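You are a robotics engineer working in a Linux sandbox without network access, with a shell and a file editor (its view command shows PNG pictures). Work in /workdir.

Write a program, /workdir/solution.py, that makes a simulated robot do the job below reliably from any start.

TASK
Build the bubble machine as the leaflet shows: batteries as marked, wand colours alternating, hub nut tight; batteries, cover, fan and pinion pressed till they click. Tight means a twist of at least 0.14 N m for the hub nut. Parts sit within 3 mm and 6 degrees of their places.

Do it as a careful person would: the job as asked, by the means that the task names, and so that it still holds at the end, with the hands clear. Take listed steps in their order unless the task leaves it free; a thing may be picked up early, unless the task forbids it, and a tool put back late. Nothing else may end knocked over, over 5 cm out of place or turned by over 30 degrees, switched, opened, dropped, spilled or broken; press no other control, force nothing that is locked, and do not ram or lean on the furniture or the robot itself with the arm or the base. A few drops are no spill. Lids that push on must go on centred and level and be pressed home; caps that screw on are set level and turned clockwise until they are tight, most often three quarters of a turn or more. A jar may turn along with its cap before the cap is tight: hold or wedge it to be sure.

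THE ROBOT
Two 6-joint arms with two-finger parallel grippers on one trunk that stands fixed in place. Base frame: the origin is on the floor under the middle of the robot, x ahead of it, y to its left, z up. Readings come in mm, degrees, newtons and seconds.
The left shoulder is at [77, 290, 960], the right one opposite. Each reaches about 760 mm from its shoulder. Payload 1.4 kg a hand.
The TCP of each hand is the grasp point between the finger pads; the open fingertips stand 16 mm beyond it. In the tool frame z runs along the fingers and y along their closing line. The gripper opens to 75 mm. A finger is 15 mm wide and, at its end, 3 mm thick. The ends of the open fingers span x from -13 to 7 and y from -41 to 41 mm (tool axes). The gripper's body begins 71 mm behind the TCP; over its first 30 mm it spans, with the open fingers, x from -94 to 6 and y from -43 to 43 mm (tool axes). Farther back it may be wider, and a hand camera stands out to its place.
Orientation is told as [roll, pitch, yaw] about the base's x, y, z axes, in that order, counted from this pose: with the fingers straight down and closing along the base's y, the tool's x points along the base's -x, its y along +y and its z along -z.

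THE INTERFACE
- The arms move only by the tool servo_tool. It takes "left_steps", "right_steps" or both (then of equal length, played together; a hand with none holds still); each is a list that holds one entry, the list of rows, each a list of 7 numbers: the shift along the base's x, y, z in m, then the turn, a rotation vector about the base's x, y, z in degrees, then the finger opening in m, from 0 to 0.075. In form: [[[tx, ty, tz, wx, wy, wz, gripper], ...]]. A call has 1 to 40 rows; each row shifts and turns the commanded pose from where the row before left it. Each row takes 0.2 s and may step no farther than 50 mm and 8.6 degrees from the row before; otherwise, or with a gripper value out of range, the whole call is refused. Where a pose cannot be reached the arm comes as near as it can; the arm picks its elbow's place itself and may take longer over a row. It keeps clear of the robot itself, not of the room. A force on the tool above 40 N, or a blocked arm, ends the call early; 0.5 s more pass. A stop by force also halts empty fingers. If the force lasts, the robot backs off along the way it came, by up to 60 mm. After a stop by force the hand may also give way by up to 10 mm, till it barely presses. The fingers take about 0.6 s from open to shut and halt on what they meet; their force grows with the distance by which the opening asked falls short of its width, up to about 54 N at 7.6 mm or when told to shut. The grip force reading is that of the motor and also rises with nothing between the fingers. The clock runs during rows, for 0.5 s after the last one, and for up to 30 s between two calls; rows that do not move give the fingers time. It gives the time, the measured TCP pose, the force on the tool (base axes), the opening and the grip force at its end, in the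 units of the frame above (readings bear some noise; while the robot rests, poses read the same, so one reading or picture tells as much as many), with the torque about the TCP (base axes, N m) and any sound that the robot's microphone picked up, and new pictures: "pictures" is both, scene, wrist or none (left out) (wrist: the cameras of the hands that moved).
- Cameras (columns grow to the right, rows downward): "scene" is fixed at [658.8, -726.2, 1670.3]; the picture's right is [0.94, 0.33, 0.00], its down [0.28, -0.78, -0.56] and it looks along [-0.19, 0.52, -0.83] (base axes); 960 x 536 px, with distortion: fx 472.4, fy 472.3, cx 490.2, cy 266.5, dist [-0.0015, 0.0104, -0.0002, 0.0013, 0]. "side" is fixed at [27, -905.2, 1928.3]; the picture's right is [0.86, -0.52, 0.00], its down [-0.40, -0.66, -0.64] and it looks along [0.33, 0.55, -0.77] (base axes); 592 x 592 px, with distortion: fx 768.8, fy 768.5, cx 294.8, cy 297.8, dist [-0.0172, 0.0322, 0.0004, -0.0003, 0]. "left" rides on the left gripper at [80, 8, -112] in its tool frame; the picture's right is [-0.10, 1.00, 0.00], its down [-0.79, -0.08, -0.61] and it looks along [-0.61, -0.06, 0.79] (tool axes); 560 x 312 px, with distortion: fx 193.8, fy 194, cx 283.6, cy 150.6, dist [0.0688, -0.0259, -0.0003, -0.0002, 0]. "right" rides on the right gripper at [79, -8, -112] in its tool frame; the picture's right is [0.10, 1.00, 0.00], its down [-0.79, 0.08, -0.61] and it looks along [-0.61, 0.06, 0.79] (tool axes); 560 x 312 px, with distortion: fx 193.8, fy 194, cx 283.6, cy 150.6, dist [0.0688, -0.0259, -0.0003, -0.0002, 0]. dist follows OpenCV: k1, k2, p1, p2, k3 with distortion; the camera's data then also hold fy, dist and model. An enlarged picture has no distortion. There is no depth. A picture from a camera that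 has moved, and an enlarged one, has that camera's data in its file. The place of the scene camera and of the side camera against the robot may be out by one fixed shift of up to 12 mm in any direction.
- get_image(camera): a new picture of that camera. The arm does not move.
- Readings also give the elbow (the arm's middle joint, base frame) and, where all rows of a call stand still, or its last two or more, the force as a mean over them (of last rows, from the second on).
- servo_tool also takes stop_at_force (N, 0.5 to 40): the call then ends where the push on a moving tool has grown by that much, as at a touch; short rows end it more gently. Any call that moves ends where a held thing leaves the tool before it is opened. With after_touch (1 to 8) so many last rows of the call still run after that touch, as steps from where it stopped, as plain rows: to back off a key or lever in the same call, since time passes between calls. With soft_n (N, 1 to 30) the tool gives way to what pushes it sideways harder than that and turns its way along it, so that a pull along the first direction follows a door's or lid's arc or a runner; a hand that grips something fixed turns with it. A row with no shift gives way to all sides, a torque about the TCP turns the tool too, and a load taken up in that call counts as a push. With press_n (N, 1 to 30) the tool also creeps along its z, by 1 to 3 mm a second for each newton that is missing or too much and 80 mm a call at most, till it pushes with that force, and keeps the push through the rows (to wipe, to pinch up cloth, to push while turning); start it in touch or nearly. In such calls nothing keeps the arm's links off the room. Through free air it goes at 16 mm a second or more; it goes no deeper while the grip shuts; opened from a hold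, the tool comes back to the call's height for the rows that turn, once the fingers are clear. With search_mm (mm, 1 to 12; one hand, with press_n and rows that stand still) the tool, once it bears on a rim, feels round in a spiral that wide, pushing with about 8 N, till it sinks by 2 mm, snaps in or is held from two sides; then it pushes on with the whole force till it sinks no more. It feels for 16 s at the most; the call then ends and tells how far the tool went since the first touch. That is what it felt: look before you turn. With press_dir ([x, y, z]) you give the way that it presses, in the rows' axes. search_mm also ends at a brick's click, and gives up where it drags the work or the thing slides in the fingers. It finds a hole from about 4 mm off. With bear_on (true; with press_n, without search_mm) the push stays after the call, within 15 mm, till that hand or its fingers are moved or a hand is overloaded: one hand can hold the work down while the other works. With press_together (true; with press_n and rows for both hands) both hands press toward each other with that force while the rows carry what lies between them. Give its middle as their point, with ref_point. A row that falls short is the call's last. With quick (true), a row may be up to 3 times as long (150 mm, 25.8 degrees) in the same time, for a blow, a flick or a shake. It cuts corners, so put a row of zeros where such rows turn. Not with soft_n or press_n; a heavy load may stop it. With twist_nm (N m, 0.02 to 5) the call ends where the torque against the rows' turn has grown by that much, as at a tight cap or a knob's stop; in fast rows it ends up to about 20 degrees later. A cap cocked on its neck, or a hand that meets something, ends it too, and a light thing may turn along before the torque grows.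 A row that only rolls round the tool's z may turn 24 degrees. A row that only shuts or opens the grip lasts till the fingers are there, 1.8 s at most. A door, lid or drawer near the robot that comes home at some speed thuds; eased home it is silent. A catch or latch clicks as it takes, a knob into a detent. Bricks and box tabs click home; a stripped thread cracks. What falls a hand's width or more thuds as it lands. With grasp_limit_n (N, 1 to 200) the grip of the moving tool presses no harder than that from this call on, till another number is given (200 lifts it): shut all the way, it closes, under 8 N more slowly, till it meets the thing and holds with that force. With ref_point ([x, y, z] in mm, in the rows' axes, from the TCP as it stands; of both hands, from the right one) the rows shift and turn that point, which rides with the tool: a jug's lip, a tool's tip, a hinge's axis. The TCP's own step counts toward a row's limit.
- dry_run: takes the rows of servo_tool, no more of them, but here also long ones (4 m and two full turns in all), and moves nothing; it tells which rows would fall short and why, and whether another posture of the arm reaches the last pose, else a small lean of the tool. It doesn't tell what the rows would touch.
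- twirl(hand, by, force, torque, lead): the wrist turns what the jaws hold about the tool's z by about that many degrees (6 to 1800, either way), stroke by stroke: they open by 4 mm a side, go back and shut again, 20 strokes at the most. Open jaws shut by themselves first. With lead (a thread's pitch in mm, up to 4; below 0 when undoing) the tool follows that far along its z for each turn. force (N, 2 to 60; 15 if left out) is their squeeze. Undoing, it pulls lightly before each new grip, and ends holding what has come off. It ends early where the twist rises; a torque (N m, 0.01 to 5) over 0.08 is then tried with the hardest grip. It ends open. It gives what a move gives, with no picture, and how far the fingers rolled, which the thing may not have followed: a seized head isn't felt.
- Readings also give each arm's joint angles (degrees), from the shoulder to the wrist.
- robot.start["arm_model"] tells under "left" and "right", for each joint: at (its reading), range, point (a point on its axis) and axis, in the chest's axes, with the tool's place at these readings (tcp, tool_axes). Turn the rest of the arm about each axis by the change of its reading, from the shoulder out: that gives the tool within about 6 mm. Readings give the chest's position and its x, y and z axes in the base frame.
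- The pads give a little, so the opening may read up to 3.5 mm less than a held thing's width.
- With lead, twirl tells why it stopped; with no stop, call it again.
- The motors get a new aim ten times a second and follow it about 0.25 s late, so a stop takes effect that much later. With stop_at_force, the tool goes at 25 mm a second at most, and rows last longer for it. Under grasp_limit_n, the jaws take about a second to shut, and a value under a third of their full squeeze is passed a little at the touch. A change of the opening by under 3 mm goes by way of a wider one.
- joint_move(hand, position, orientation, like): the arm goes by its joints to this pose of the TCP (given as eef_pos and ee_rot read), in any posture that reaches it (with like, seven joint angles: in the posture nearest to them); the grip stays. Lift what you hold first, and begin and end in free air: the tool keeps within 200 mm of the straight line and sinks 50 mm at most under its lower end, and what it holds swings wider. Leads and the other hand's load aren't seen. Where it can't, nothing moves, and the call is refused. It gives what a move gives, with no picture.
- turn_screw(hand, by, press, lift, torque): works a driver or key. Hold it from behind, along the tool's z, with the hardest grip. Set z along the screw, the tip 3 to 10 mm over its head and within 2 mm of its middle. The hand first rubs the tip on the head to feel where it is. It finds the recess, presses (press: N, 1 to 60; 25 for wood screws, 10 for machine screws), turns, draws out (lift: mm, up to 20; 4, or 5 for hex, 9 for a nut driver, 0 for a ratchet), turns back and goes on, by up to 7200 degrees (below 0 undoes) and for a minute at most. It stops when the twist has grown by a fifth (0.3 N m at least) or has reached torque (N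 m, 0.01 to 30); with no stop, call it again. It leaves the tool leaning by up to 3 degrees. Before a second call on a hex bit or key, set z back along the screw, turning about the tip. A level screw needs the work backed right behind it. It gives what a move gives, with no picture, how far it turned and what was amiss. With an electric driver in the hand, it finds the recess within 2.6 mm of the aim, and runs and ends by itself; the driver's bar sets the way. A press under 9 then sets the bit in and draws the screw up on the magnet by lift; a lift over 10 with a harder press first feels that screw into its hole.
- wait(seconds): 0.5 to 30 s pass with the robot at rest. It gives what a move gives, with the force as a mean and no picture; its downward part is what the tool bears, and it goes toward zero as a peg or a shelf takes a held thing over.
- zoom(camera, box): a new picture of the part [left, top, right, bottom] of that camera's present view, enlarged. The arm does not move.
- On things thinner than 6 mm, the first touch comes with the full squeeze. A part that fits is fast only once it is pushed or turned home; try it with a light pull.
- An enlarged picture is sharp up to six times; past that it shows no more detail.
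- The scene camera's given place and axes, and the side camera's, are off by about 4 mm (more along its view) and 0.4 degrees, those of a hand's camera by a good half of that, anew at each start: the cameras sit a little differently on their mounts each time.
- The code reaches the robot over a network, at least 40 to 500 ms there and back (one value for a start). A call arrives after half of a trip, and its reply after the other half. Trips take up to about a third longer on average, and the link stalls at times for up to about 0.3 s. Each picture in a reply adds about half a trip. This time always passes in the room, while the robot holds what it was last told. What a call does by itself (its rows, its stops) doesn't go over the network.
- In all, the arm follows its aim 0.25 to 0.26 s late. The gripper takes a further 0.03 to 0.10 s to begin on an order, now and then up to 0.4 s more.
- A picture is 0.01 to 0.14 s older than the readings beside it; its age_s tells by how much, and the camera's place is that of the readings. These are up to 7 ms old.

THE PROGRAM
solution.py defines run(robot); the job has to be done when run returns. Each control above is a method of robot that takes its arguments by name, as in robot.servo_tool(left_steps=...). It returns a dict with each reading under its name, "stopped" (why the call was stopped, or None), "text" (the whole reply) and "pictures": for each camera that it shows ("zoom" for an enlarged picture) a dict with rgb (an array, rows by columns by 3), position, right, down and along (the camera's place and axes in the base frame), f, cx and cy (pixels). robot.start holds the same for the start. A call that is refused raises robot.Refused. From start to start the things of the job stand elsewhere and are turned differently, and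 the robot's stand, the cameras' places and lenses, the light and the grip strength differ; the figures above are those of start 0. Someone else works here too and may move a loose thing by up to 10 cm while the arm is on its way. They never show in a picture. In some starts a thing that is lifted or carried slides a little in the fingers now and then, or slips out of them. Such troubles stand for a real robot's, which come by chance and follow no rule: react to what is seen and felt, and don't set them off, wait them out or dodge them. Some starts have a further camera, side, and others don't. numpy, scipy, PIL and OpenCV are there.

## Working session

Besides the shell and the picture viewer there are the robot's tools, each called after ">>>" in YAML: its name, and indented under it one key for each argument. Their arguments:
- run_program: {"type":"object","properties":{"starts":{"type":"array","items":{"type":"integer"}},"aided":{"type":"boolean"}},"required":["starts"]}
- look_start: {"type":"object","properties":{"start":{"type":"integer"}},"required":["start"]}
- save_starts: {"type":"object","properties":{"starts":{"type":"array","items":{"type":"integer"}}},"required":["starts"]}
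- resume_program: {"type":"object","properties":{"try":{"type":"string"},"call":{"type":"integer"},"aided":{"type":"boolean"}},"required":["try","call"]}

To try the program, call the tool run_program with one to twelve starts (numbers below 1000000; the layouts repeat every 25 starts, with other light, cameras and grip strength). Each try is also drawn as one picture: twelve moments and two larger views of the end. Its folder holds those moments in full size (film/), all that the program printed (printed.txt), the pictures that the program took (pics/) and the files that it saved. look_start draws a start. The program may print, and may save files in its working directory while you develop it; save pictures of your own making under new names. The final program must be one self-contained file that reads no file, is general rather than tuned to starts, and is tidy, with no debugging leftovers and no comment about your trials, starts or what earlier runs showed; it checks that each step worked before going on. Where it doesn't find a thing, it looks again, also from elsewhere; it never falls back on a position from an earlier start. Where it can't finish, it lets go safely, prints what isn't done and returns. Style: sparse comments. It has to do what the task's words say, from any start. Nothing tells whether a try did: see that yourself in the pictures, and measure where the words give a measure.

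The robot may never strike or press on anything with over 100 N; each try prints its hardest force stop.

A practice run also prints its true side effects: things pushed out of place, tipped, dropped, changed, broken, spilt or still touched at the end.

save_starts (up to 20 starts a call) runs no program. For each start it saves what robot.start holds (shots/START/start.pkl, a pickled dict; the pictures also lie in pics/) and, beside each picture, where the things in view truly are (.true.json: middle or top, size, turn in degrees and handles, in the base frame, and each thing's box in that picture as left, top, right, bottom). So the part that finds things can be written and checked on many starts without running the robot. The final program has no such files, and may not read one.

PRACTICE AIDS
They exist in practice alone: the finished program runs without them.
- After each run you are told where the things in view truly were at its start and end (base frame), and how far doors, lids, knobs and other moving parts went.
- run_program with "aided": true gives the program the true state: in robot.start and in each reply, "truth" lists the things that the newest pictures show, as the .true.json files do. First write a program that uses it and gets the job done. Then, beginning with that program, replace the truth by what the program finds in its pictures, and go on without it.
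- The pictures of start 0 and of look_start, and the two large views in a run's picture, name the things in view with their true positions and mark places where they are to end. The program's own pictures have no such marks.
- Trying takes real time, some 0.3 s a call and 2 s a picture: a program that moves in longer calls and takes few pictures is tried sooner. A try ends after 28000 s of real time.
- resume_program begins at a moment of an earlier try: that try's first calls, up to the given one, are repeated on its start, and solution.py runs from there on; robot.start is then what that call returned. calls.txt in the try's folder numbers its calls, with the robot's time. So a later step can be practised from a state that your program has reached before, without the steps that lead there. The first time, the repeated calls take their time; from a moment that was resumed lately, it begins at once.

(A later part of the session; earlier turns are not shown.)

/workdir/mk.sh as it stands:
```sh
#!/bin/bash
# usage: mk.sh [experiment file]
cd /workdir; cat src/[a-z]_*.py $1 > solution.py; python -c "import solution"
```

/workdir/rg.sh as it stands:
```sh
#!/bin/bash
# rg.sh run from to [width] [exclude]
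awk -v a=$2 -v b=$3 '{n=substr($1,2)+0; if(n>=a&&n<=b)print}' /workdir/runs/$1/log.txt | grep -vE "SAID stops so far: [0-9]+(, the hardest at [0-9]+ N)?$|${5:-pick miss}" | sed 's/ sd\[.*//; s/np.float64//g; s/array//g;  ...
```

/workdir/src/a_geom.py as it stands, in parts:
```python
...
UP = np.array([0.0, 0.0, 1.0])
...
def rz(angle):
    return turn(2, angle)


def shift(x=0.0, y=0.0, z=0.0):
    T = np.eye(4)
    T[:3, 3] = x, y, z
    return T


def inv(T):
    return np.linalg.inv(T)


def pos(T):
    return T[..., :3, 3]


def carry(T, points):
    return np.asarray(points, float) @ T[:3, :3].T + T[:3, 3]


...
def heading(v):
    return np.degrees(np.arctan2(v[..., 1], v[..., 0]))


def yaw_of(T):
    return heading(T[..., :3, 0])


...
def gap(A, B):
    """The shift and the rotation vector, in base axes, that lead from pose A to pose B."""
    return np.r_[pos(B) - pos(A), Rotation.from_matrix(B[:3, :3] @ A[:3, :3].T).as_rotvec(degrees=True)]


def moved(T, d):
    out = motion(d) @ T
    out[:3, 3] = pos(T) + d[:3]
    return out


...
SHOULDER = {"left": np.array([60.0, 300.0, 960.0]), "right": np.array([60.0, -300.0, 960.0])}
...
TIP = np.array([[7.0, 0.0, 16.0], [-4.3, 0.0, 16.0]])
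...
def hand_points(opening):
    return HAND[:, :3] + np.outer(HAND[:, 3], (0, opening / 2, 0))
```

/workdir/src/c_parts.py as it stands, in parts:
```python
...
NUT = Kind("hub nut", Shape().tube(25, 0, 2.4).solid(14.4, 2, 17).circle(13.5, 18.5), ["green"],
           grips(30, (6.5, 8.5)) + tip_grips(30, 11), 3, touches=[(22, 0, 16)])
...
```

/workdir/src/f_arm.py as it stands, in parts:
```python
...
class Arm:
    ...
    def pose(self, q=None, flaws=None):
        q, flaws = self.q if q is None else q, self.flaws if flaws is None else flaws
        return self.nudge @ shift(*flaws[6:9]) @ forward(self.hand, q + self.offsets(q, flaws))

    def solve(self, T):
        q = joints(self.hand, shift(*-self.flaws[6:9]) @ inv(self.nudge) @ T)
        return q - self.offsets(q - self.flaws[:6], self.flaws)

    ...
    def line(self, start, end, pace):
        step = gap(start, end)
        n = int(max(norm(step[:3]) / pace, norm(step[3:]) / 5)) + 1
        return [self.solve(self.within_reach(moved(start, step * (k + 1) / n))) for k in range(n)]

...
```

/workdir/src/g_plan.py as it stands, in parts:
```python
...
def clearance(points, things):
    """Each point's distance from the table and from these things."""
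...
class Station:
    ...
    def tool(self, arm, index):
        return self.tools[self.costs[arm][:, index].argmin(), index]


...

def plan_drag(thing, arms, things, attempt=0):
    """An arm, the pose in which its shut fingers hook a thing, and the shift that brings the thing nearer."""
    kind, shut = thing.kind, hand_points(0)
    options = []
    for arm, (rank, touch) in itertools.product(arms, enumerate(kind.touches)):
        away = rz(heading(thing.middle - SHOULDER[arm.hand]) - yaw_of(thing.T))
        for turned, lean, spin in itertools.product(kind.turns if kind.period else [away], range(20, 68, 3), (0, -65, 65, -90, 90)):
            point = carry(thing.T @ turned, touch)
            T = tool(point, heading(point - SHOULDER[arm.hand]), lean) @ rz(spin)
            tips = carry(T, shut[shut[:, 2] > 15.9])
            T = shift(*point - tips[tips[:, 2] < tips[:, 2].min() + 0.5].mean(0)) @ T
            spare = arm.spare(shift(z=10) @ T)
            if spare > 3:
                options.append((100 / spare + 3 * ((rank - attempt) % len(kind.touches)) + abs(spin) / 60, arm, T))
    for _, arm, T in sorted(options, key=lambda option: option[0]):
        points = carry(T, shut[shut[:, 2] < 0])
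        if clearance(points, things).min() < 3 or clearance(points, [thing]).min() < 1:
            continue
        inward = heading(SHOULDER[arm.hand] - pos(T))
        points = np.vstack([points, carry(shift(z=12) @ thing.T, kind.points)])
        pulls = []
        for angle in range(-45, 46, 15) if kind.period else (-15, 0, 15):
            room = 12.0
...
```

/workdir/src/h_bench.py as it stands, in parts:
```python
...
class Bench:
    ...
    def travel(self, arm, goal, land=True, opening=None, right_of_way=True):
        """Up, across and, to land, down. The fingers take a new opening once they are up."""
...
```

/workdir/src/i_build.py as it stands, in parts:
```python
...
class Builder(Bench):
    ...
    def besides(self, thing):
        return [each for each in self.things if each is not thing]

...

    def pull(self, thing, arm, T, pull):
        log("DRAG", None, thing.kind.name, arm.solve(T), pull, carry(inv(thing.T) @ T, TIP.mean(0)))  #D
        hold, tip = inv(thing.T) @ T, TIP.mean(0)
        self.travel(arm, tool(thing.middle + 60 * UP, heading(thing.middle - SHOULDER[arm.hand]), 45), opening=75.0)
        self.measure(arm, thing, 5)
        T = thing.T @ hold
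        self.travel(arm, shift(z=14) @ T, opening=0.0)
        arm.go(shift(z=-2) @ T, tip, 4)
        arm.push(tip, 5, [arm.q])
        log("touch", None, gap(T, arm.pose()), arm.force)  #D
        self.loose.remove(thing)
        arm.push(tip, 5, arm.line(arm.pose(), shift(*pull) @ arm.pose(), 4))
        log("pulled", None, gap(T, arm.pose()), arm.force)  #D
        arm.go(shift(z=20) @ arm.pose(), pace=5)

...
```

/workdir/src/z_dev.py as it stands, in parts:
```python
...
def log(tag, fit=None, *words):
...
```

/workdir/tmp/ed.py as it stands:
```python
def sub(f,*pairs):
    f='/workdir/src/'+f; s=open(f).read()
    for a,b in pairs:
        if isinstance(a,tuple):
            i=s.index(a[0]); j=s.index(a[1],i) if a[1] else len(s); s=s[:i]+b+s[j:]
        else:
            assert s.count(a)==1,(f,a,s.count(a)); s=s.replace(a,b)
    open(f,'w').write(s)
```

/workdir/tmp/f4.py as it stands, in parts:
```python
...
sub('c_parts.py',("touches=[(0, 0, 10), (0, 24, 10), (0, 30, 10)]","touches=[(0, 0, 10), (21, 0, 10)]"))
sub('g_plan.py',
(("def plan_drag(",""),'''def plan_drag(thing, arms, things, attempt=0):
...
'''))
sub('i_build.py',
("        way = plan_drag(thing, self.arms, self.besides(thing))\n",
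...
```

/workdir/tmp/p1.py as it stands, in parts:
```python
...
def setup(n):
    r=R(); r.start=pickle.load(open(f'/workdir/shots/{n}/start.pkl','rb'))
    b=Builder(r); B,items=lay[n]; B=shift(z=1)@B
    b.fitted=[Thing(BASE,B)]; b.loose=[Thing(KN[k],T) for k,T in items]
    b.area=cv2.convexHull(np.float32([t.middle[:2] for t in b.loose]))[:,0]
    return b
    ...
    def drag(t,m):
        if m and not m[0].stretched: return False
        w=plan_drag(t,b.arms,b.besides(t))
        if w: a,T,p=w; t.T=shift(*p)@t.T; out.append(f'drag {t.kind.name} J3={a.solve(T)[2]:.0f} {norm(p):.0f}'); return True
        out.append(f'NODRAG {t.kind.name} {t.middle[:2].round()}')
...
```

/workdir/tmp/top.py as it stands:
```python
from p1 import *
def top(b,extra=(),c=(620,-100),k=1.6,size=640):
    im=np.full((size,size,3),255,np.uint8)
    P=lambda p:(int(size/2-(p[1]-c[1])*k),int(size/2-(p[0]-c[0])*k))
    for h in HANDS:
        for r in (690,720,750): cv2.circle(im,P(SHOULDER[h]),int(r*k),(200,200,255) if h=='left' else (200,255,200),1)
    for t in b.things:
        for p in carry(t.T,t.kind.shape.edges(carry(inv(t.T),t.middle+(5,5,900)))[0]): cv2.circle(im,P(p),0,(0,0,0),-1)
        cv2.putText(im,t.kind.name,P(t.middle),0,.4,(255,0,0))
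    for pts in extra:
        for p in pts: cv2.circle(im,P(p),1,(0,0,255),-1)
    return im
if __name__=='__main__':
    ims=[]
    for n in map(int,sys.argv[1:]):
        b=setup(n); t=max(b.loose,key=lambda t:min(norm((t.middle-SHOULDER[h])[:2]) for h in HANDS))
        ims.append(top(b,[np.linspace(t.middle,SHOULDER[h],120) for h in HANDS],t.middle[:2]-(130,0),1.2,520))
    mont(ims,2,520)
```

```bash
cd /workdir/tmp && cat > f5.py <<'E'
from ed import sub
sub('g_plan.py',
("An arm, the pose in which its shut fingers hook a thing, and the shift that brings the thing nearer.","An arm, the pose in which its shut fingers hook a thing, and the pose to which they rake it."),
(("    for _, arm, T in sorted(options",""),'''    hand = shut[shut[:, 2] < 0]
    for _, arm, T in sorted(options, key=lambda option: option[0]):
        if clearance(carry(T, hand), things).min() < 3 or clearance(carry(T, hand), [thing]).min() < 1:
            continue
        inward = heading(SHOULDER[arm.hand] - pos(T))
        ends = []
        for angle in range(-45, 46, 15) if kind.period else (-15, 0, 15):
            room = 12.0
            for length in range(10, 111, 10):
                pull = carry(rz(inward + angle), (length, 0, 0))
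                end = moved(T @ shift(z=16), np.r_[pull, carry(rz(inward), (0, -length / 5, 0))]) @ shift(z=-16)
                points = np.vstack([carry(end, hand), carry(thing.T, kind.points) + pull + 12 * UP])
                room = min(room, clearance(points, things).min())
                ends.append((length * np.cos(np.radians(angle)) + 8 * room, end))
        return arm, T, max(ends, key=lambda each: each[0])[1]
    return None
'''))
sub('i_build.py',
("def pull(self, thing, arm, T, pull):","def pull(self, thing, arm, T, end):"),
("arm.solve(T), pull, carry(","arm.solve(T), gap(T, end), carry("),
("hold, tip = inv(thing.T) @ T, TIP.mean(0)","planned, tip = thing.T, TIP.mean(0)"),
("        T = thing.T @ hold\n        self.travel(arm, shift(z=14)","        T, end = thing.T @ inv(planned) @ np.array([T, end])\n        self.travel(arm, shift(z=14)"),
("arm.line(arm.pose(), shift(*pull) @ arm.pose(), 4)","arm.line(arm.pose(), moved(arm.pose(), gap(T, end)), 4)"),
('log("pulled", None, gap(T, arm.pose())','log("pulled", None, gap(end, arm.pose())'))
E
python f5.py; sed -i 's/a,T,p=w; t.T/a,T,p=w; p=gap(T@shift(z=16),p@shift(z=16))[:3]; t.T/' p1.py; python p1.py 6 2 & python p1.py 7 5 9 17; wait
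```

```text
6 33s fetch pinion w13 10; drag hub nut J3=32 110; drag hub nut J3=82 110; fetch hub nut w30 7; gear motor:l39; fan motor:lr16; pinion:l21; fan:lr16; small gear:lr26; yellow:r19; pink:r20; yellow:r20; yellow:r17
2 17s drag yellow J3=58 110; drag yellow J3=60 110; drag yellow J3=95 110; fetch yellow w5 6
7 10s pink:rr18; drag hub nut J3=49 110
5 18s fan:lr13; drag hub J3=37 110
9 11s drag hub J3=52 110; yellow:rl35
17 13s drag yellow J3=59 110; yellow:rr21; drag yellow J3=59 110
```

```bash
cd /workdir/tmp && python top.py 2 8
```

```text
(no output)
```

View /workdir/tmp/m.png

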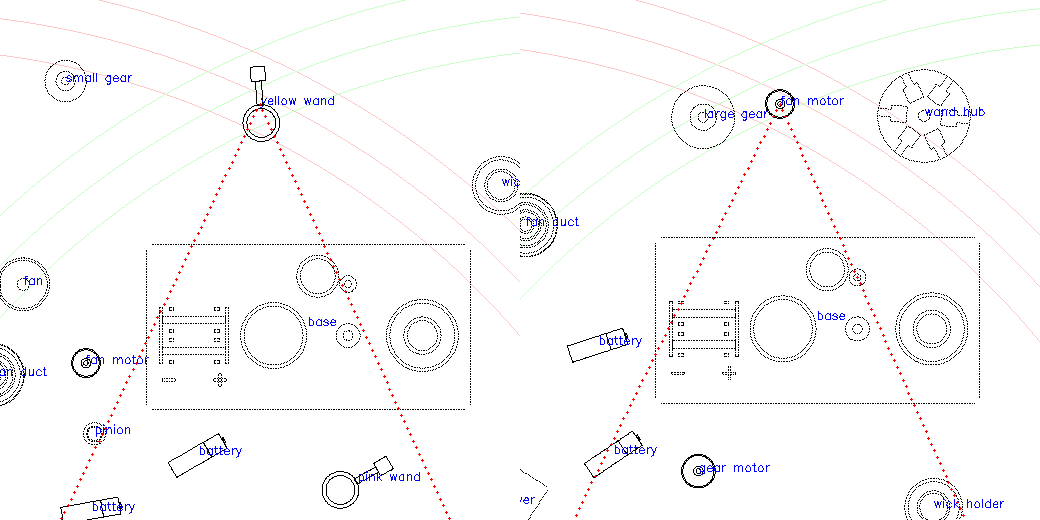

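```bash
cd /workdir/tmp && cat > f6.py <<'E'
from ed import sub
sub('g_plan.py',
(("    hand = shut[shut[:, 2] < 0]",""),'''    hand, ways = shut[shut[:, 2] < 0], []
    free = ((cost, arm, T) for cost, arm, T in sorted(options, key=lambda option: option[0])
            if clearance(carry(T, hand), things).min() > 3 and clearance(carry(T, hand), [thing]).min() > 1)
    for cost, arm, T in itertools.islice(free, 10):
        inward = heading(SHOULDER[arm.hand] - pos(T))
        for angle in range(-60, 61, 15) if kind.period else (-20, -10, 0, 10, 20):
            room = 12.0
            for length in range(10, 111, 10):
                pull = carry(rz(inward + angle), (length, 0, 0))
                end = moved(T @ shift(z=16), np.r_[pull, carry(rz(inward), (0, -length / 5, 0))]) @ shift(z=-16)
                points = np.vstack([carry(end, hand), carry(thing.T, kind.points) + pull + 12 * UP])
                room = min(room, clearance(points, things).min())
                if room < 0:
                    break
                ways.append((length * np.cos(np.radians(angle)) + 3 * room - 10 * cost, arm, T, end))
    return max(ways, key=lambda way: way[0])[1:] if ways else None
'''))
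E
python f6.py; sed -i 's/{norm(p):.0f}/q6={a.solve(T)[5]:.0f} {p[:2].round()}/' p1.py; python p1.py 6 2 & python p1.py 7 5 9 17; wait
```

```text
6 28s fetch pinion w13 10; drag hub nut J3=32 q6=-88 [-10. -2.]; drag hub nut J3=28 q6=-87 [-10. -2.]; fetch hub nut w30 34; gear motor:l39; fan motor:lr16; pinion:l21; fan:lr16; small gear:lr26; yellow:r19; pink:r20; yellow:r20; yellow:r17
2 16s drag yellow J3=49 q6=62 [-76. 65.]; fetch yellow w5 11; yellow:lr17
7 11s pink:rr18; drag hub nut J3=49 q6=-63 [-110. 10.]
5 18s fan:lr13; drag hub J3=37 q6=-88 [-105. 32.]
9 10s drag hub J3=67 q6=63 [-110. 7.]; yellow:rl35
17 13s drag yellow J3=55 q6=-63 [-110. -2.]; yellow:rr21; drag yellow J3=59 q6=0 [-107. 25.]
```

```bash
cd /workdir/tmp && cat > q7.py <<'E'
from top import *
b=setup(6); t=next(t for t in b.loose if t.kind is NUT); a,T,e=plan_drag(t,b.arms,b.besides(t))
shut=hand_points(0); hand=shut[shut[:,2]<0]; inward=heading(SHOULDER[a.hand]-pos(T))
print(a.solve(T),np.degrees(np.arccos(-T[2,2])))
for rake in (.2,.4):
  for ang in (0,20):
    for length in (0,10,20,30,40,50):
        pull=carry(rz(inward+ang),(length,0,0)); end=moved(T@shift(z=16),np.r_[pull,carry(rz(inward),(0,-length*rake,0))])@shift(z=-16)
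        c=clearance(carry(end,hand),b.besides(t)); print(rake,ang,length,c.min().round(1),hand[c.argmin()].round(),carry(inv(b.fitted[0].T)@end,hand[c.argmin()]).round(), a.solve(end)[2].round(),clearance(carry(t.T,NUT.points)+pull+12*UP,b.besides(t)).min().round())
E
python q7.py
```

```text
[ 10.    88.77  32.38  -0.07   3.86 -87.68] 59.00000000000001
0.2 0 0 4.0 [ -2. -48. -71.] [ 73. -64.   3.] 32.0 12.0
0.2 0 10 4.1 [  81.  -20. -134.] [ 7.  5. 64.] 40.0 12.0
0.2 0 20 -1.3 [  81.  -20. -134.] [-1.  3. 69.] 45.0 12.0
0.2 0 30 -0.4 [  81.  -20. -128.] [-3.  2. 70.] 49.0 12.0
0.2 0 40 -1.2 [  81.  -20. -114.] [-0.  3. 66.] 53.0 7.0
0.2 0 50 -0.6 [  75.   -6. -117.] [ 1. -3. 82.] 56.0 -2.0
0.2 20 0 4.0 [ -2. -48. -71.] [ 73. -64.   3.] 32.0 12.0
0.2 20 10 4.3 [  81.  -20. -134.] [ 8.  1. 64.] 39.0 12.0
0.2 20 20 -1.8 [  87.  -20. -134.] [ 1.  2. 69.] 43.0 12.0
0.2 20 30 -2.4 [  87.  -20. -128.] [-0. -2. 70.] 47.0 12.0
0.2 20 40 -1.5 [  93.  -20. -121.] [-3.  0. 70.] 50.0 12.0
0.2 20 50 -1.6 [  93.  -20. -108.] [ 1. -2. 65.] 53.0 5.0
0.4 0 0 4.0 [ -2. -48. -71.] [ 73. -64.   3.] 32.0 12.0
0.4 0 10 6.4 [  81.  -20. -134.] [ 9.  5. 69.] 35.0 12.0
0.4 0 20 1.9 [  81.  -20. -134.] [ 4.  4. 78.] 36.0 12.0
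0.4 0 30 2.4 [  81.  -20. -128.] [ 5.  4. 82.] 35.0 12.0
0.4 0 40 4.4 [  81.  -20. -121.] [ 5.  4. 86.] 32.0 7.0
0.4 0 50 6.5 [  81.  -20. -114.] [ 6.  4. 88.] 26.0 -2.0
0.4 20 0 4.0 [ -2. -48. -71.] [ 73. -64.   3.] 32.0 12.0
0.4 20 10 6.6 [  81.  -20. -134.] [10.  2. 69.] 34.0 12.0
0.4 20 20 2.7 [  87.  -20. -134.] [ 6.  3. 78.] 34.0 12.0
0.4 20 30 3.7 [  87.  -20. -128.] [ 8.  0. 82.] 31.0 12.0
0.4 20 40 5.8 [  93.  -20. -121.] [ 8.  3. 86.] 26.0 12.0
0.4 20 50 8.2 [  93.  -20. -114.] [10.  0. 88.] 12.0 5.0
```

```bash
cd /workdir/tmp && cat > f7.py <<'E'
from ed import sub
sub('g_plan.py',
(("def plan_drag(",""),'''def hook(arm, point, spin, thing, things):
    """The easiest pose, if any, in which the shut fingers, spun so about the tool's z, touch a point of a thing."""
    shut, poses = hand_points(0), []
    for lean in np.arange(20, 68, 1.5):
        T = tool(point, heading(point - SHOULDER[arm.hand]), lean) @ rz(spin)
        tips = carry(T, shut[shut[:, 2] > 15.9])
        poses.append(shift(*point - tips[tips[:, 2] < tips[:, 2].min() + 0.5].mean(0)) @ T)
    spare = arm.spare(shift(z=10) @ np.array(poses))
    for k in np.argsort(-spare)[:(spare > 6).sum()]:
        points = carry(poses[k], shut[shut[:, 2] < 0])
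        if clearance(points, things).min() > 3 and clearance(points, [thing]).min() > 1:
            return [(100 / spare[k] + abs(spin) / 60, poses[k])]
    return []


def plan_drag(thing, arms, things, attempt=0):
    """An arm, the pose in which its shut fingers hook a thing, and the pose to which they rake it."""
    kind, shut = thing.kind, hand_points(0)
    hooks, ways = [], []
    for arm, (rank, touch) in itertools.product(arms, enumerate(kind.touches)):
        turns = kind.turns if kind.period else [rz(heading(thing.middle - SHOULDER[arm.hand]) - yaw_of(thing.T))]
        for turned, spin in itertools.product(turns, (0, -65, 65, -80, 80, -90, 90, -100, 100)):
            hooks += [(cost + 3 * ((rank - attempt) % len(kind.touches)), arm, T)
                      for cost, T in hook(arm, carry(thing.T @ turned, touch), spin, thing, things)]
    for cost, arm, T in sorted(hooks, key=lambda each: each[0])[:10]:
        inward = heading(SHOULDER[arm.hand] - pos(T))
        for angle in range(-60, 61, 15) if kind.period else (-20, -10, 0, 10, 20):
            room = 12.0
            for length in range(10, 111, 10):
                pull = carry(rz(inward + angle), (length, 0, 0))
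                steeper = carry(rz(inward), (0, -min(0.3 * length * np.cos(np.radians(angle)), 15), 0))
                end = moved(T @ shift(z=16), np.r_[pull, steeper]) @ shift(z=-16)
                points = np.vstack([carry(end, shut[shut[:, 2] < 0]), carry(thing.T, kind.points) + pull + 12 * UP])
                room = min(room, clearance(points, things).min())
                if room < 1:
                    break
                ways.append((length * np.cos(np.radians(angle)) + 3 * room - 10 * cost, arm, T, end))
    return max(ways, key=lambda way: way[0])[1:] if ways else None
'''))
E
python f7.py; python p1.py 6 2 18 & python p1.py 7 5 9 17 16; wait
```

```text
6 30s fetch pinion w13 10; drag hub nut J3=29 q6=-98 [-36. -17.]; fetch hub nut w30 22; gear motor:l39; fan motor:lr16; pinion:l21; fan:lr16; small gear:lr26; yellow:r19; pink:r20; yellow:r20; yellow:r17
2 17s drag yellow J3=52 q6=62 [-62. 91.]; fetch yellow w5 11; yellow:lr17
18 15s drag hub J3=48 q6=-63 [-107. 25.]; pink:r17
7 13s pink:rr18; drag hub nut J3=50 q6=-63 [-110. 10.]
5 22s fan:lr13; drag hub J3=39 q6=-88 [-105. 32.]
9 12s drag hub J3=52 q6=-0 [-110. 7.]; yellow:rl35
17 15s drag yellow J3=56 q6=77 [-110. -4.]; yellow:rr21; drag yellow J3=62 q6=-0 [-107. 25.]
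16 16s drag fan J3=61 q6=63 [-109. 17.]; fan:lr15; yellow:rr23
```

```bash
cd /workdir && ./mk.sh
```

```text
(no output)
```

>>> run_program:
  starts: [6,14,15,44,32,29,41,30]

```text
start 6: the program ran to its end; ended at 2055 s after 1655 calls; force stops 0; side effects: bm duct on the floor; picture: runs/023_start6/film.png
truly, at the start (base frame, mm): fan motor middle [535.0, 357.0, 757.0], turned 161.0 degrees; gear motor middle [591.0, 296.0, 758.0], turned 120.0 degrees; fan duct middle [484.0, 29.0, 765.0], turned -169.0 degrees; small gear middle [509.0, 279.0, 749.0], turned -9.0 degrees; large gear middle [682.0, 284.0, 753.0], turned -38.0 degrees; wick holder middle [556.0, -317.0, 755.0], turned 80.0 degrees; foam wick middle [469.0, -114.0, 763.0], turned 112.0 degrees; wand hub middle [715.0, -376.0, 745.0], turned -129.0 degrees; yellow bubble wand middle [449.0, -48.0, 748.0], turned -165.0 degrees; pink bubble wand middle [481.0, -364.0, 748.0], turned 109.0 degrees; yellow bubble wand middle [694.0, -551.0, 748.0], turned -110.0 degrees; pink bubble wand middle [603.0, -557.0, 748.0], turned -176.0 degrees; yellow bubble wand middle [523.0, -456.0, 748.0], turned 56.0 degrees; pink bubble wand middle [503.0, -227.0, 748.0], turned -79.0 degrees; battery middle [472.0, 126.0, 747.0], turned -81.0 degrees; battery middle [603.0, 220.0, 747.0], turned -65.0 degrees
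truly, at the end (base frame, mm): fan motor middle [479.0, -29.0, 776.0], turned 122.0 degrees; gear motor middle [476.0, 71.0, 777.0], turned 61.0 degrees; fan duct middle [394.0, 137.0, 27.0], turned -143.0 degrees; small gear middle [509.0, 279.0, 749.0], turned -9.0 degrees; large gear middle [682.0, 284.0, 753.0], turned -38.0 degrees; wick holder middle [414.0, 77.0, 774.0], turned 121.0 degrees; foam wick middle [456.0, -118.0, 763.0], turned 119.0 degrees; wand hub middle [715.0, -376.0, 745.0], turned -129.0 degrees; yellow bubble wand middle [395.0, -73.0, 748.0], turned -149.0 degrees; pink bubble wand middle [481.0, -364.0, 748.0], turned 109.0 degrees; yellow bubble wand middle [694.0, -551.0, 748.0], turned -110.0 degrees; pink bubble wand middle [603.0, -557.0, 748.0], turned -176.0 degrees; yellow bubble wand middle [523.0, -456.0, 748.0], turned 56.0 degrees; pink bubble wand middle [503.0, -227.0, 748.0], turned -79.0 degrees; battery middle [369.0, 127.0, 768.0], turned -58.0 degrees; battery middle [392.0, 141.0, 768.0], turned -59.0 degrees
Not done: fitting the fan duct and all that follows (it is not to be found).
calls 1655 sim 2055 wall 2634 cpu 166

start 14: the program ran to its end; ended at 1737 s after 1060 calls; force stops 0; side effects: none; picture: runs/023_start14/film.png
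truly, at the start (base frame, mm): fan motor middle [502.0, 384.0, 757.0], turned 73.0 degrees; gear motor middle [381.0, 272.0, 758.0], turned -121.0 degrees; fan duct middle [294.0, 300.0, 765.0], turned 83.0 degrees; small gear middle [443.0, 299.0, 749.0], turned -85.0 degrees; large gear middle [627.0, 87.0, 753.0], turned -36.0 degrees; wick holder middle [630.0, -134.0, 755.0], turned 176.0 degrees; foam wick middle [557.0, -292.0, 763.0], turned 14.0 degrees; wand hub middle [603.0, -484.0, 745.0], turned 84.0 degrees; yellow bubble wand middle [309.0, -308.0, 748.0], turned -56.0 degrees; pink bubble wand middle [330.0, -224.0, 748.0], turned -95.0 degrees; yellow bubble wand middle [509.0, -541.0, 748.0], turned -6.0 degrees; pink bubble wand middle [406.0, -592.0, 748.0], turned 30.0 degrees; yellow bubble wand middle [441.0, -360.0, 748.0], turned -33.0 degrees; pink bubble wand middle [450.0, -283.0, 748.0], turned 31.0 degrees; battery middle [326.0, 173.0, 747.0], turned -90.0 degrees; battery middle [463.0, 113.0, 747.0], turned -108.0 degrees
truly, at the end (base frame, mm): fan motor middle [460.0, -192.0, 776.0], turned 33.0 degrees; gear motor middle [509.0, -105.0, 777.0], turned 169.0 degrees; fan duct middle [460.0, -192.0, 784.0], turned 22.0 degrees; small gear middle [503.0, -130.0, 794.0], turned -145.0 degrees; large gear middle [460.0, -129.0, 798.0], turned -67.0 degrees; wick holder middle [460.0, -67.0, 774.0], turned 166.0 degrees; foam wick middle [460.0, -67.0, 786.0], turned 44.0 degrees; wand hub middle [459.0, -130.0, 816.0], turned 91.0 degrees; yellow bubble wand middle [419.0, -153.0, 822.0], turned -150.0 degrees; pink bubble wand middle [460.0, -175.0, 822.0], turned -89.0 degrees; yellow bubble wand middle [459.0, -83.0,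 822.0], turned 90.0 degrees; pink bubble wand middle [419.0, -107.0, 822.0], turned 151.0 degrees; yellow bubble wand middle [499.0, -152.0, 822.0], turned -29.0 degrees; pink bubble wand middle [498.0, -106.0, 822.0], turned 31.0 degrees; battery middle [473.0, -2.0, 768.0], turned -90.0 degrees; battery middle [447.0, -2.0, 768.0], turned -89.0 degrees
The bubble machine is built.
calls 1060 sim 1737 wall 2816 cpu 166

start 15: the program ran to its end; ended at 1696 s after 1054 calls; force stops 0; side effects: none; picture: runs/023_start15/film.png
truly, at the start (base frame, mm): fan motor middle [694.0, 410.0, 757.0], turned 29.0 degrees; gear motor middle [365.0, -29.0, 758.0], turned 82.0 degrees; fan duct middle [371.0, 91.0, 765.0], turned 104.0 degrees; small gear middle [340.0, 281.0, 749.0], turned 89.0 degrees; large gear middle [481.0, 248.0, 753.0], turned -166.0 degrees; wick holder middle [612.0, -344.0, 755.0], turned 83.0 degrees; foam wick middle [688.0, -252.0, 763.0], turned 79.0 degrees; wand hub middle [476.0, -386.0, 745.0], turned -80.0 degrees; yellow bubble wand middle [647.0, -36.0, 748.0], turned 33.0 degrees; pink bubble wand middle [548.0, -228.0, 748.0], turned -25.0 degrees; yellow bubble wand middle [475.0, -303.0, 748.0], turned 169.0 degrees; pink bubble wand middle [384.0, -370.0, 748.0], turned -67.0 degrees; yellow bubble wand middle [429.0, -225.0, 748.0], turned 15.0 degrees; pink bubble wand middle [477.0, -512.0, 748.0], turned -76.0 degrees; battery middle [348.0, 184.0, 747.0], turned -91.0 degrees; battery middle [396.0, 205.0, 747.0], turned -112.0 degrees
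truly, at the end (base frame, mm): fan motor middle [510.0, -142.0, 776.0], turned -11.0 degrees; gear motor middle [559.0, -55.0, 777.0], turned 83.0 degrees; fan duct middle [510.0, -142.0, 784.0], turned 75.0 degrees; small gear middle [553.0, -80.0, 794.0], turned 90.0 degrees; large gear middle [510.0, -80.0, 798.0], turned 164.0 degrees; wick holder middle [510.0, -18.0, 774.0], turned 92.0 degrees; foam wick middle [511.0, -17.0, 786.0], turned 108.0 degrees; wand hub middle [510.0, -80.0, 816.0], turned -90.0 degrees; yellow bubble wand middle [549.0, -103.0, 822.0], turned -30.0 degrees; pink bubble wand middle [549.0, -57.0, 822.0], turned 30.0 degrees; yellow bubble wand middle [470.0, -103.0, 822.0], turned -150.0 degrees; pink bubble wand middle [509.0, -126.0, 822.0], turned -90.0 degrees; yellow bubble wand middle [510.0, -34.0, 822.0], turned 90.0 degrees; pink bubble wand middle [470.0, -56.0, 822.0], turned 150.0 degrees; battery middle [523.0, 48.0, 768.0], turned -90.0 degrees; battery middle [497.0, 48.0, 768.0], turned -89.0 degrees
The bubble machine is built.
calls 1054 sim 1696 wall 2803 cpu 187

start 44: the program ran to its end; ended at 1593 s after 1090 calls; force stops 0; side effects: none; picture: runs/023_start44/film.png
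truly, at the start (base frame, mm): fan motor middle [477.0, 302.0, 757.0], turned -7.0 degrees; gear motor middle [628.0, -243.0, 758.0], turned 145.0 degrees; fan duct middle [408.0, 338.0, 765.0], turned -164.0 degrees; small gear middle [326.0, 10.0, 749.0], turned 4.0 degrees; large gear middle [470.0, 127.0, 753.0], turned 134.0 degrees; wick holder middle [459.0, -498.0, 755.0], turned -130.0 degrees; foam wick middle [526.0, -425.0, 763.0], turned 164.0 degrees; wand hub middle [552.0, -648.0, 745.0], turned -16.0 degrees; yellow bubble wand middle [448.0, -379.0, 748.0], turned -167.0 degrees; pink bubble wand middle [395.0, -248.0, 748.0], turned -45.0 degrees; yellow bubble wand middle [348.0, -385.0, 748.0], turned -11.0 degrees; pink bubble wand middle [329.0, -618.0, 748.0], turned -76.0 degrees; yellow bubble wand middle [369.0, -148.0, 748.0], turned -48.0 degrees; pink bubble wand middle [638.0, -396.0, 748.0], turned 59.0 degrees; battery middle [379.0, 127.0, 747.0], turned -90.0 degrees; battery middle [390.0, 54.0, 747.0], turned -92.0 degrees
truly, at the end (base frame, mm): fan motor middle [510.0, -243.0, 776.0], turned -77.0 degrees; gear motor middle [559.0, -155.0, 777.0], turned -173.0 degrees; fan duct middle [509.0, -243.0, 784.0], turned 106.0 degrees; small gear middle [552.0, -181.0, 794.0], turned -36.0 degrees; large gear middle [510.0, -181.0, 798.0], turned 93.0 degrees; wick holder middle [510.0, -119.0, 774.0], turned -100.0 degrees; foam wick middle [511.0, -119.0, 786.0], turned -155.0 degrees; wand hub middle [510.0, -181.0, 816.0], turned 36.0 degrees; yellow bubble wand middle [514.0, -226.0, 822.0], turned -84.0 degrees; pink bubble wand middle [551.0, -200.0, 822.0], turned -24.0 degrees; yellow bubble wand middle [547.0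, -154.0, 822.0], turned 36.0 degrees; pink bubble wand middle [472.0, -208.0, 822.0], turned -144.0 degrees; yellow bubble wand middle [468.0, -162.0, 822.0], turned 154.0 degrees; pink bubble wand middle [506.0, -135.0, 822.0], turned 96.0 degrees; battery middle [497.0, -53.0, 768.0], turned -91.0 degrees; battery middle [523.0, -53.0, 769.0], turned -91.0 degrees
The bubble machine is built.
calls 1090 sim 1592 wall 2495 cpu 178

start 32: the program ran to its end; ended at 1771 s after 1137 calls; force stops 0; side effects: none; picture: runs/023_start32/film.png
truly, at the start (base frame, mm): fan motor middle [672.0, -45.0, 757.0], turned -69.0 degrees; gear motor middle [402.0, 332.0, 758.0], turned -95.0 degrees; fan duct middle [592.0, 310.0, 765.0], turned 133.0 degrees; small gear middle [442.0, 221.0, 749.0], turned 92.0 degrees; large gear middle [350.0, 265.0, 753.0], turned 161.0 degrees; wick holder middle [386.0, -437.0, 755.0], turned 179.0 degrees; foam wick middle [375.0, -257.0, 763.0], turned 32.0 degrees; wand hub middle [559.0, -339.0, 745.0], turned 70.0 degrees; yellow bubble wand middle [336.0, -585.0, 748.0], turned -120.0 degrees; pink bubble wand middle [381.0, -66.0, 748.0], turned -82.0 degrees; yellow bubble wand middle [372.0, -321.0, 748.0], turned 138.0 degrees; pink bubble wand middle [626.0, -458.0, 748.0], turned 66.0 degrees; yellow bubble wand middle [640.0, -204.0, 748.0], turned -138.0 degrees; pink bubble wand middle [476.0, -439.0, 748.0], turned 116.0 degrees; battery middle [463.0, 151.0, 747.0], turned -70.0 degrees; battery middle [349.0, 177.0, 747.0], turned -98.0 degrees
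truly, at the end (base frame, mm): fan motor middle [510.0, -142.0, 776.0], turned -70.0 degrees; gear motor middle [559.0, -55.0, 777.0], turned 175.0 degrees; fan duct middle [510.0, -142.0, 784.0], turned 103.0 degrees; small gear middle [553.0, -80.0, 794.0], turned 43.0 degrees; large gear middle [510.0, -80.0, 798.0], turned 57.0 degrees; wick holder middle [510.0, -18.0, 774.0], turned -139.0 degrees; foam wick middle [510.0, -18.0, 786.0], turned 52.0 degrees; wand hub middle [510.0, -80.0, 816.0], turned 53.0 degrees; yellow bubble wand middle [527.0, -122.0, 822.0], turned -68.0 degrees; pink bubble wand middle [555.0, -86.0, 822.0], turned -9.0 degrees; yellow bubble wand middle [464.0, -74.0, 822.0], turned 171.0 degrees; pink bubble wand middle [492.0, -37.0, 822.0], turned 113.0 degrees; yellow bubble wand middle [538.0, -43.0, 822.0], turned 52.0 degrees; pink bubble wand middle [482.0, -116.0, 822.0], turned -128.0 degrees; battery middle [523.0, 48.0, 768.0], turned -90.0 degrees; battery middle [497.0, 48.0, 768.0], turned -89.0 degrees
The bubble machine is built.
calls 1137 sim 1771 wall 2777 cpu 185

start 29: the program ran to its end; ended at 1923 s after 1069 calls; force stops 0; side effects: none; picture: runs/023_start29/film.png
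truly, at the start (base frame, mm): fan motor middle [451.0, -7.0, 757.0], turned 13.0 degrees; gear motor middle [618.0, -240.0, 758.0], turned -118.0 degrees; fan duct middle [465.0, 283.0, 765.0], turned -96.0 degrees; small gear middle [338.0, 142.0, 749.0], turned 97.0 degrees; large gear middle [493.0, 203.0, 753.0], turned -74.0 degrees; wick holder middle [539.0, -465.0, 755.0], turned -4.0 degrees; foam wick middle [444.0, -377.0, 763.0], turned 148.0 degrees; wand hub middle [652.0, -579.0, 745.0], turned -61.0 degrees; yellow bubble wand middle [304.0, -213.0, 748.0], turned 62.0 degrees; pink bubble wand middle [540.0, -536.0, 748.0], turned -150.0 degrees; yellow bubble wand middle [304.0, -304.0, 748.0], turned 12.0 degrees; pink bubble wand middle [341.0, -647.0, 748.0], turned -64.0 degrees; yellow bubble wand middle [375.0, -541.0, 748.0], turned -90.0 degrees; pink bubble wand middle [346.0, -411.0, 748.0], turned 106.0 degrees; battery middle [325.0, 77.0, 747.0], turned -85.0 degrees; battery middle [347.0, -55.0, 747.0], turned -102.0 degrees
truly, at the end (base frame, mm): fan motor middle [460.0, -292.0, 776.0], turned -27.0 degrees; gear motor middle [509.0, -205.0, 777.0], turned -69.0 degrees; fan duct middle [459.0, -293.0, 784.0], turned 164.0 degrees; small gear middle [503.0, -230.0, 794.0], turned 57.0 degrees; large gear middle [460.0, -230.0, 798.0], turned -116.0 degrees; wick holder middle [459.0, -168.0, 774.0], turned 17.0 degrees; foam wick middle [460.0, -169.0, 786.0], turned 179.0 degrees; wand hub middle [459.0, -230.0, 816.0], turned -29.0 degrees; yellow bubble wand middle [458.0, -184.0, 822.0], turned 90.0 degrees; pink bubble wand middle [419.0, -208.0, 822.0], turned 151.0 degrees; yellow bubble wand middle [420.0, -254.0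, 822.0], turned -149.0 degrees; pink bubble wand middle [498.0, -207.0, 822.0], turned 31.0 degrees; yellow bubble wand middle [499.0, -253.0, 822.0], turned -29.0 degrees; pink bubble wand middle [460.0, -276.0, 822.0], turned -89.0 degrees; battery middle [447.0, -102.0, 768.0], turned -91.0 degrees; battery middle [473.0, -102.0, 768.0], turned -91.0 degrees
The bubble machine is built.
calls 1069 sim 1922 wall 2946 cpu 178

start 41: the program ran to its end; ended at 1750 s after 1137 calls; force stops 0; side effects: none; picture: runs/023_start41/film.png
truly, at the start (base frame, mm): fan motor middle [308.0, 2.0, 757.0], turned -34.0 degrees; gear motor middle [261.0, 150.0, 758.0], turned -1.0 degrees; fan duct middle [622.0, 42.0, 765.0], turned 51.0 degrees; small gear middle [402.0, 227.0, 749.0], turned 103.0 degrees; large gear middle [496.0, 200.0, 753.0], turned -129.0 degrees; wick holder middle [673.0, -118.0, 755.0], turned -172.0 degrees; foam wick middle [602.0, -561.0, 763.0], turned -44.0 degrees; wand hub middle [518.0, -433.0, 745.0], turned -140.0 degrees; yellow bubble wand middle [325.0, -86.0, 748.0], turned 139.0 degrees; pink bubble wand middle [302.0, -231.0, 748.0], turned 165.0 degrees; yellow bubble wand middle [323.0, -448.0, 748.0], turned 19.0 degrees; pink bubble wand middle [412.0, -611.0, 748.0], turned 54.0 degrees; yellow bubble wand middle [684.0, -442.0, 748.0], turned -60.0 degrees; pink bubble wand middle [445.0, -323.0, 748.0], turned 180.0 degrees; battery middle [376.0, 137.0, 747.0], turned -91.0 degrees; battery middle [296.0, 64.0, 747.0], turned -108.0 degrees
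truly, at the end (base frame, mm): fan motor middle [459.0, -242.0, 776.0], turned -92.0 degrees; gear motor middle [509.0, -156.0, 777.0], turned -51.0 degrees; fan duct middle [460.0, -243.0, 784.0], turned 31.0 degrees; small gear middle [503.0, -181.0, 794.0], turned 103.0 degrees; large gear middle [460.0, -181.0, 798.0], turned -169.0 degrees; wick holder middle [459.0, -119.0, 774.0], turned 167.0 degrees; foam wick middle [459.0, -119.0, 786.0], turned 6.0 degrees; wand hub middle [460.0, -181.0, 816.0], turned -149.0 degrees; yellow bubble wand middle [420.0, -205.0, 822.0], turned -149.0 degrees; pink bubble wand middle [419.0, -158.0, 822.0], turned 152.0 degrees; yellow bubble wand middle [500.0, -204.0, 822.0], turned -29.0 degrees; pink bubble wand middle [500.0, -157.0, 822.0], turned 31.0 degrees; yellow bubble wand middle [460.0, -134.0, 822.0], turned 91.0 degrees; pink bubble wand middle [461.0, -227.0, 822.0], turned -89.0 degrees; battery middle [447.0, -53.0, 768.0], turned -90.0 degrees; battery middle [473.0, -53.0, 768.0], turned -90.0 degrees
The bubble machine is built.
calls 1137 sim 1750 wall 2778 cpu 212

start 30: the program ran to its end; ended at 469 s after 272 calls; force stops 0; side effects: none; picture: runs/023_start30/film.png
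truly, at the start (base frame, mm): fan motor middle [413.0, 124.0, 757.0], turned 55.0 degrees; gear motor middle [639.0, -47.0, 758.0], turned 164.0 degrees; fan duct middle [500.0, 208.0, 765.0], turned 153.0 degrees; small gear middle [539.0, 104.0, 749.0], turned -121.0 degrees; large gear middle [634.0, 242.0, 753.0], turned -156.0 degrees; wick holder middle [632.0, -394.0, 755.0], turned 103.0 degrees; foam wick middle [649.0, -229.0, 763.0], turned 12.0 degrees; wand hub middle [774.0, -513.0, 745.0], turned -34.0 degrees; yellow bubble wand middle [366.0, -137.0, 748.0], turned -5.0 degrees; pink bubble wand middle [359.0, -358.0, 748.0], turned -166.0 degrees; yellow bubble wand middle [565.0, -579.0, 748.0], turned 67.0 degrees; pink bubble wand middle [346.0, -213.0, 748.0], turned -73.0 degrees; yellow bubble wand middle [501.0, -387.0, 748.0], turned 132.0 degrees; pink bubble wand middle [352.0, -539.0, 748.0], turned 136.0 degrees; battery middle [472.0, 61.0, 747.0], turned -115.0 degrees; battery middle [356.0, -26.0, 747.0], turned -55.0 degrees
truly, at the end (base frame, mm): fan motor middle [413.0, 124.0, 757.0], turned 55.0 degrees; gear motor middle [499.0, -110.0, 773.0], turned 77.0 degrees; fan duct middle [500.0, 208.0, 765.0], turned 153.0 degrees; small gear middle [539.0, 104.0, 749.0], turned -121.0 degrees; large gear middle [634.0, 242.0, 753.0], turned -156.0 degrees; wick holder middle [632.0, -394.0, 755.0], turned 103.0 degrees; foam wick middle [649.0, -229.0, 763.0], turned 12.0 degrees; wand hub middle [774.0, -513.0, 745.0], turned -34.0 degrees; yellow bubble wand middle [366.0, -137.0, 748.0], turned -5.0 degrees; pink bubble wand middle [359.0, -358.0, 748.0], turned -166.0 degrees; yellow bubble wand middle [565.0, -579.0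, 748.0], turned 67.0 degrees; pink bubble wand middle [346.0, -213.0, 748.0], turned -73.0 degrees; yellow bubble wand middle [501.0, -387.0, 748.0], turned 132.0 degrees; pink bubble wand middle [352.0, -539.0, 748.0], turned 136.0 degrees; battery middle [497.0, -52.0, 768.0], turned -89.0 degrees; battery middle [523.0, -52.0, 768.0], turned -90.0 degrees
Not done: fitting the gear motor and all that follows (it is not to be found).
calls 272 sim 469 wall 622 cpu 75
```

```bash
cd /workdir; python sm.py '023_*' 900; ./rg.sh 023_start30 150 215 150 | tail -42
```

```text
6: FETCH pinion 10.70 FETCH hub nut DRAG FETCH hub nut 19.51 .|159 battery:l px10 !301 does not go in BASE MOVED 83.06 |314 battery:ll |342 battery:l px10 !507 does not go in BASE MOVED 49.20 |520 battery:l px10 !696 does not go in BASE MOVED 26.21 |710 battery:l px10 !881 does not go in BASE MOVED 45.32 |896 battery:l px10 !1069 does not go in BASE MOVED 13.27 |1085 battery:l px10 !1274 does not go in BASE MOVED 16.29 R(3.0,2,0.23) R(1.7,1,0.14) |1304 battery:ll .......|1563 fan duct:r !1567 not where was |
14: .|94 battery:l p ok ...........|557 yellow:r R(1.7,-0,0.51) .....|779 hub nut:r ok sx14 ok |
15: FETCH yellow 10.05 .............|549 yellow:r px2 R(1.7,-0,0.52) .....|803 hub nut:r ok sx14 ok |
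29: ..|126 cover:r !133 not where was .|178 gear motor:r gone gear motor gone fan !180 something has been mo gone gear motor |186 gear motor:r gone gear motor !188 something has been mo .....|370 fan duct:lr .|429 large gear:r !434 lies farther off than .....|625 pink:r px2 ok ....|837 hub nut:r ok sx14 ok |
30: ...|167 gear motor:r !184DROP |
32: FETCH fan motor 15.57 ......|276 fan:l R(2.3,1,0.49) |312 wick holder:r gone wick holder !314 something has been mo ........|613 pink:lr ..|718 yellow:rr !722 lies farther off than |723 yellow:rr ..|823 hub nut: DRAG |837 hub nut:r gone hub nut !839 something has been mo |843 hub nut:r ok sx2 !911 the grip missed sx14 ok |
41: .....|246 pinion:l p ok |289 fan:lr ..|383 fan duct:r !388 lies farther off than .....|581 yellow:r px2 ok ...|753 yellow:rr gone yellow !756 something has been mo gone yellow |764 yellow:rr .|826 pink:r px2 ok |897 hub nut:r ok sx14 ok |
44: .|88 battery:r gone large gear !92 something has been mo .|133 cover:lr ..|232 fan motor:lr ....|394 fan duct:lr ...........|843 hub nut:r ok sx14 ok |
150 locate right 3 #66 0.58 n797 d[-1.1 2.1 1.5 -0.6 0.1 -0.34]
150 in hand cover #67 0.66 n157 d[-0.1 -0.1 0.9 -0.0 -0.4 0.35]
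150 aim [0.6 1.6 25.2 0.1 0.1 0.1] [-0.5 0.4 0.6 ]
152 locate left 0.7 #68 0.61 n491 d[-0.3 -0.7 0.3 -0.1 -0.1 -0.03]
152 in hand cover #69 0.66 n118 d[0.0 0.1 -0.2 0.0 0.1 -0.15]
153 lower 0 [-0.0 1.2 23.7 0.2 0.1 -0.0] [2.5 -2.2 -0.1]
154 lower 0 [-0.8 1.5 22.5 0.2 0.2 -0.0] [1.6 0.2 0.6]
155 lower 0 [-0.1 0.4 21.2 0.0 -0.1 -0.1] [1.1 -0.7 0.4]
156 lower 0 [-1.8 -0.4 17.9 0.0 -0.1 -0.2] [2.1 -0.8 0.7]
157 lower 0 [-1.7 -0.3 16.4 0.0 -0.1 -0.2] [-2.3 1.2 -0.6]
158 lower 0 [-0.6 0.3 16.1 0.0 -0.1 -0.1] [-2.2 0.5 0.5]
159 lower 0 [-1.5 1.0 8.4 0.1 -0.1 -0.2] [-2.8 2.6 -0.4]
160 lower 0 [-1.4 1.1 1.5 0.2 -0.0 -0.2] [-1.1 0.7 0.7]
161 lower 0 [-0.1 0.1 0.6 0.1 0.1 0.0] [-2.9 3. 1.9]
162 SAID heard: snap
162 press 6 [-0.5 2.6 -1.4 0.7 0.3 0.0] [-3.2 0.4 5.83]
166 locate left 1 #70 0.29 n1327 d[0.1 0.3 -0.1 -0.1 0.0 -0.01]
166 locate left 9 #71 0.28 n1331 d[-0.6 2.9 -0.4 -0.6 -0.2 0.2 ]
167 locate right 1 #72 0.39 n916 d[-0.1 -1.4 -1.8 0.2 -0.0 -0.15]
167 free #73 0.71 n206 d[-0.5 0.0 0.2 -0.2 1.0 0.14]
167 RESULT cover [-1.2 0.0 0.2 -0.2 1.0 0.2] #74 0.71 n161 d[-1.2 0.0 0. -0. 0. 0.23]
167 PLAN gear motor [('right', 28, (19.5), ([22., 74., 41., 28., 4., 7.]), ([24., 70., 42., 68., -41., -82.]))]
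170 locate right 4 #75 0.52 n398 d[3.7 2.2 0.3 0.4 -0.4 0.11]
171 measure gear motor #76 0.70 n495 d[-0.2 -0.7 0.6 0.0 0.1 0. ]
173 measure gear motor #77 0.71 n490 d[0.6 -0.7 0.1 -0.1 -0.0 -0. ]
175 measure gear motor #78 0.73 n464 d[-1.4 0.5 -0.7 0.0 0.0 0. ]
181 measure gear motor #79 0.74 n459 d[-0.3 0.0 0.2 -0.0 0.0 -0. ]
183 gripped 26.9 28 [0.7 0.3 -0.11]
184 SAID stopped in row 28 (right hand): the held thing left the tool; the commanded pose is now the measured one
184 SETBACK it slipped out of the fingers
187 base #80 0.72 n858 d[0.2 -0.1 -0. 0. 0. -0.08]
190 locate right 4 #81 0.44 n1016 d[-0.4 -0.0 -0.3 0.0 -0.2 -0.05]
193 base #82 0.69 n1577 d[0.1 -0.2 0. -0. 0. -0.12]
215 base #83 0.68 n1577 d[0.1 -0.2 0. -0. 0. -0.12]
```

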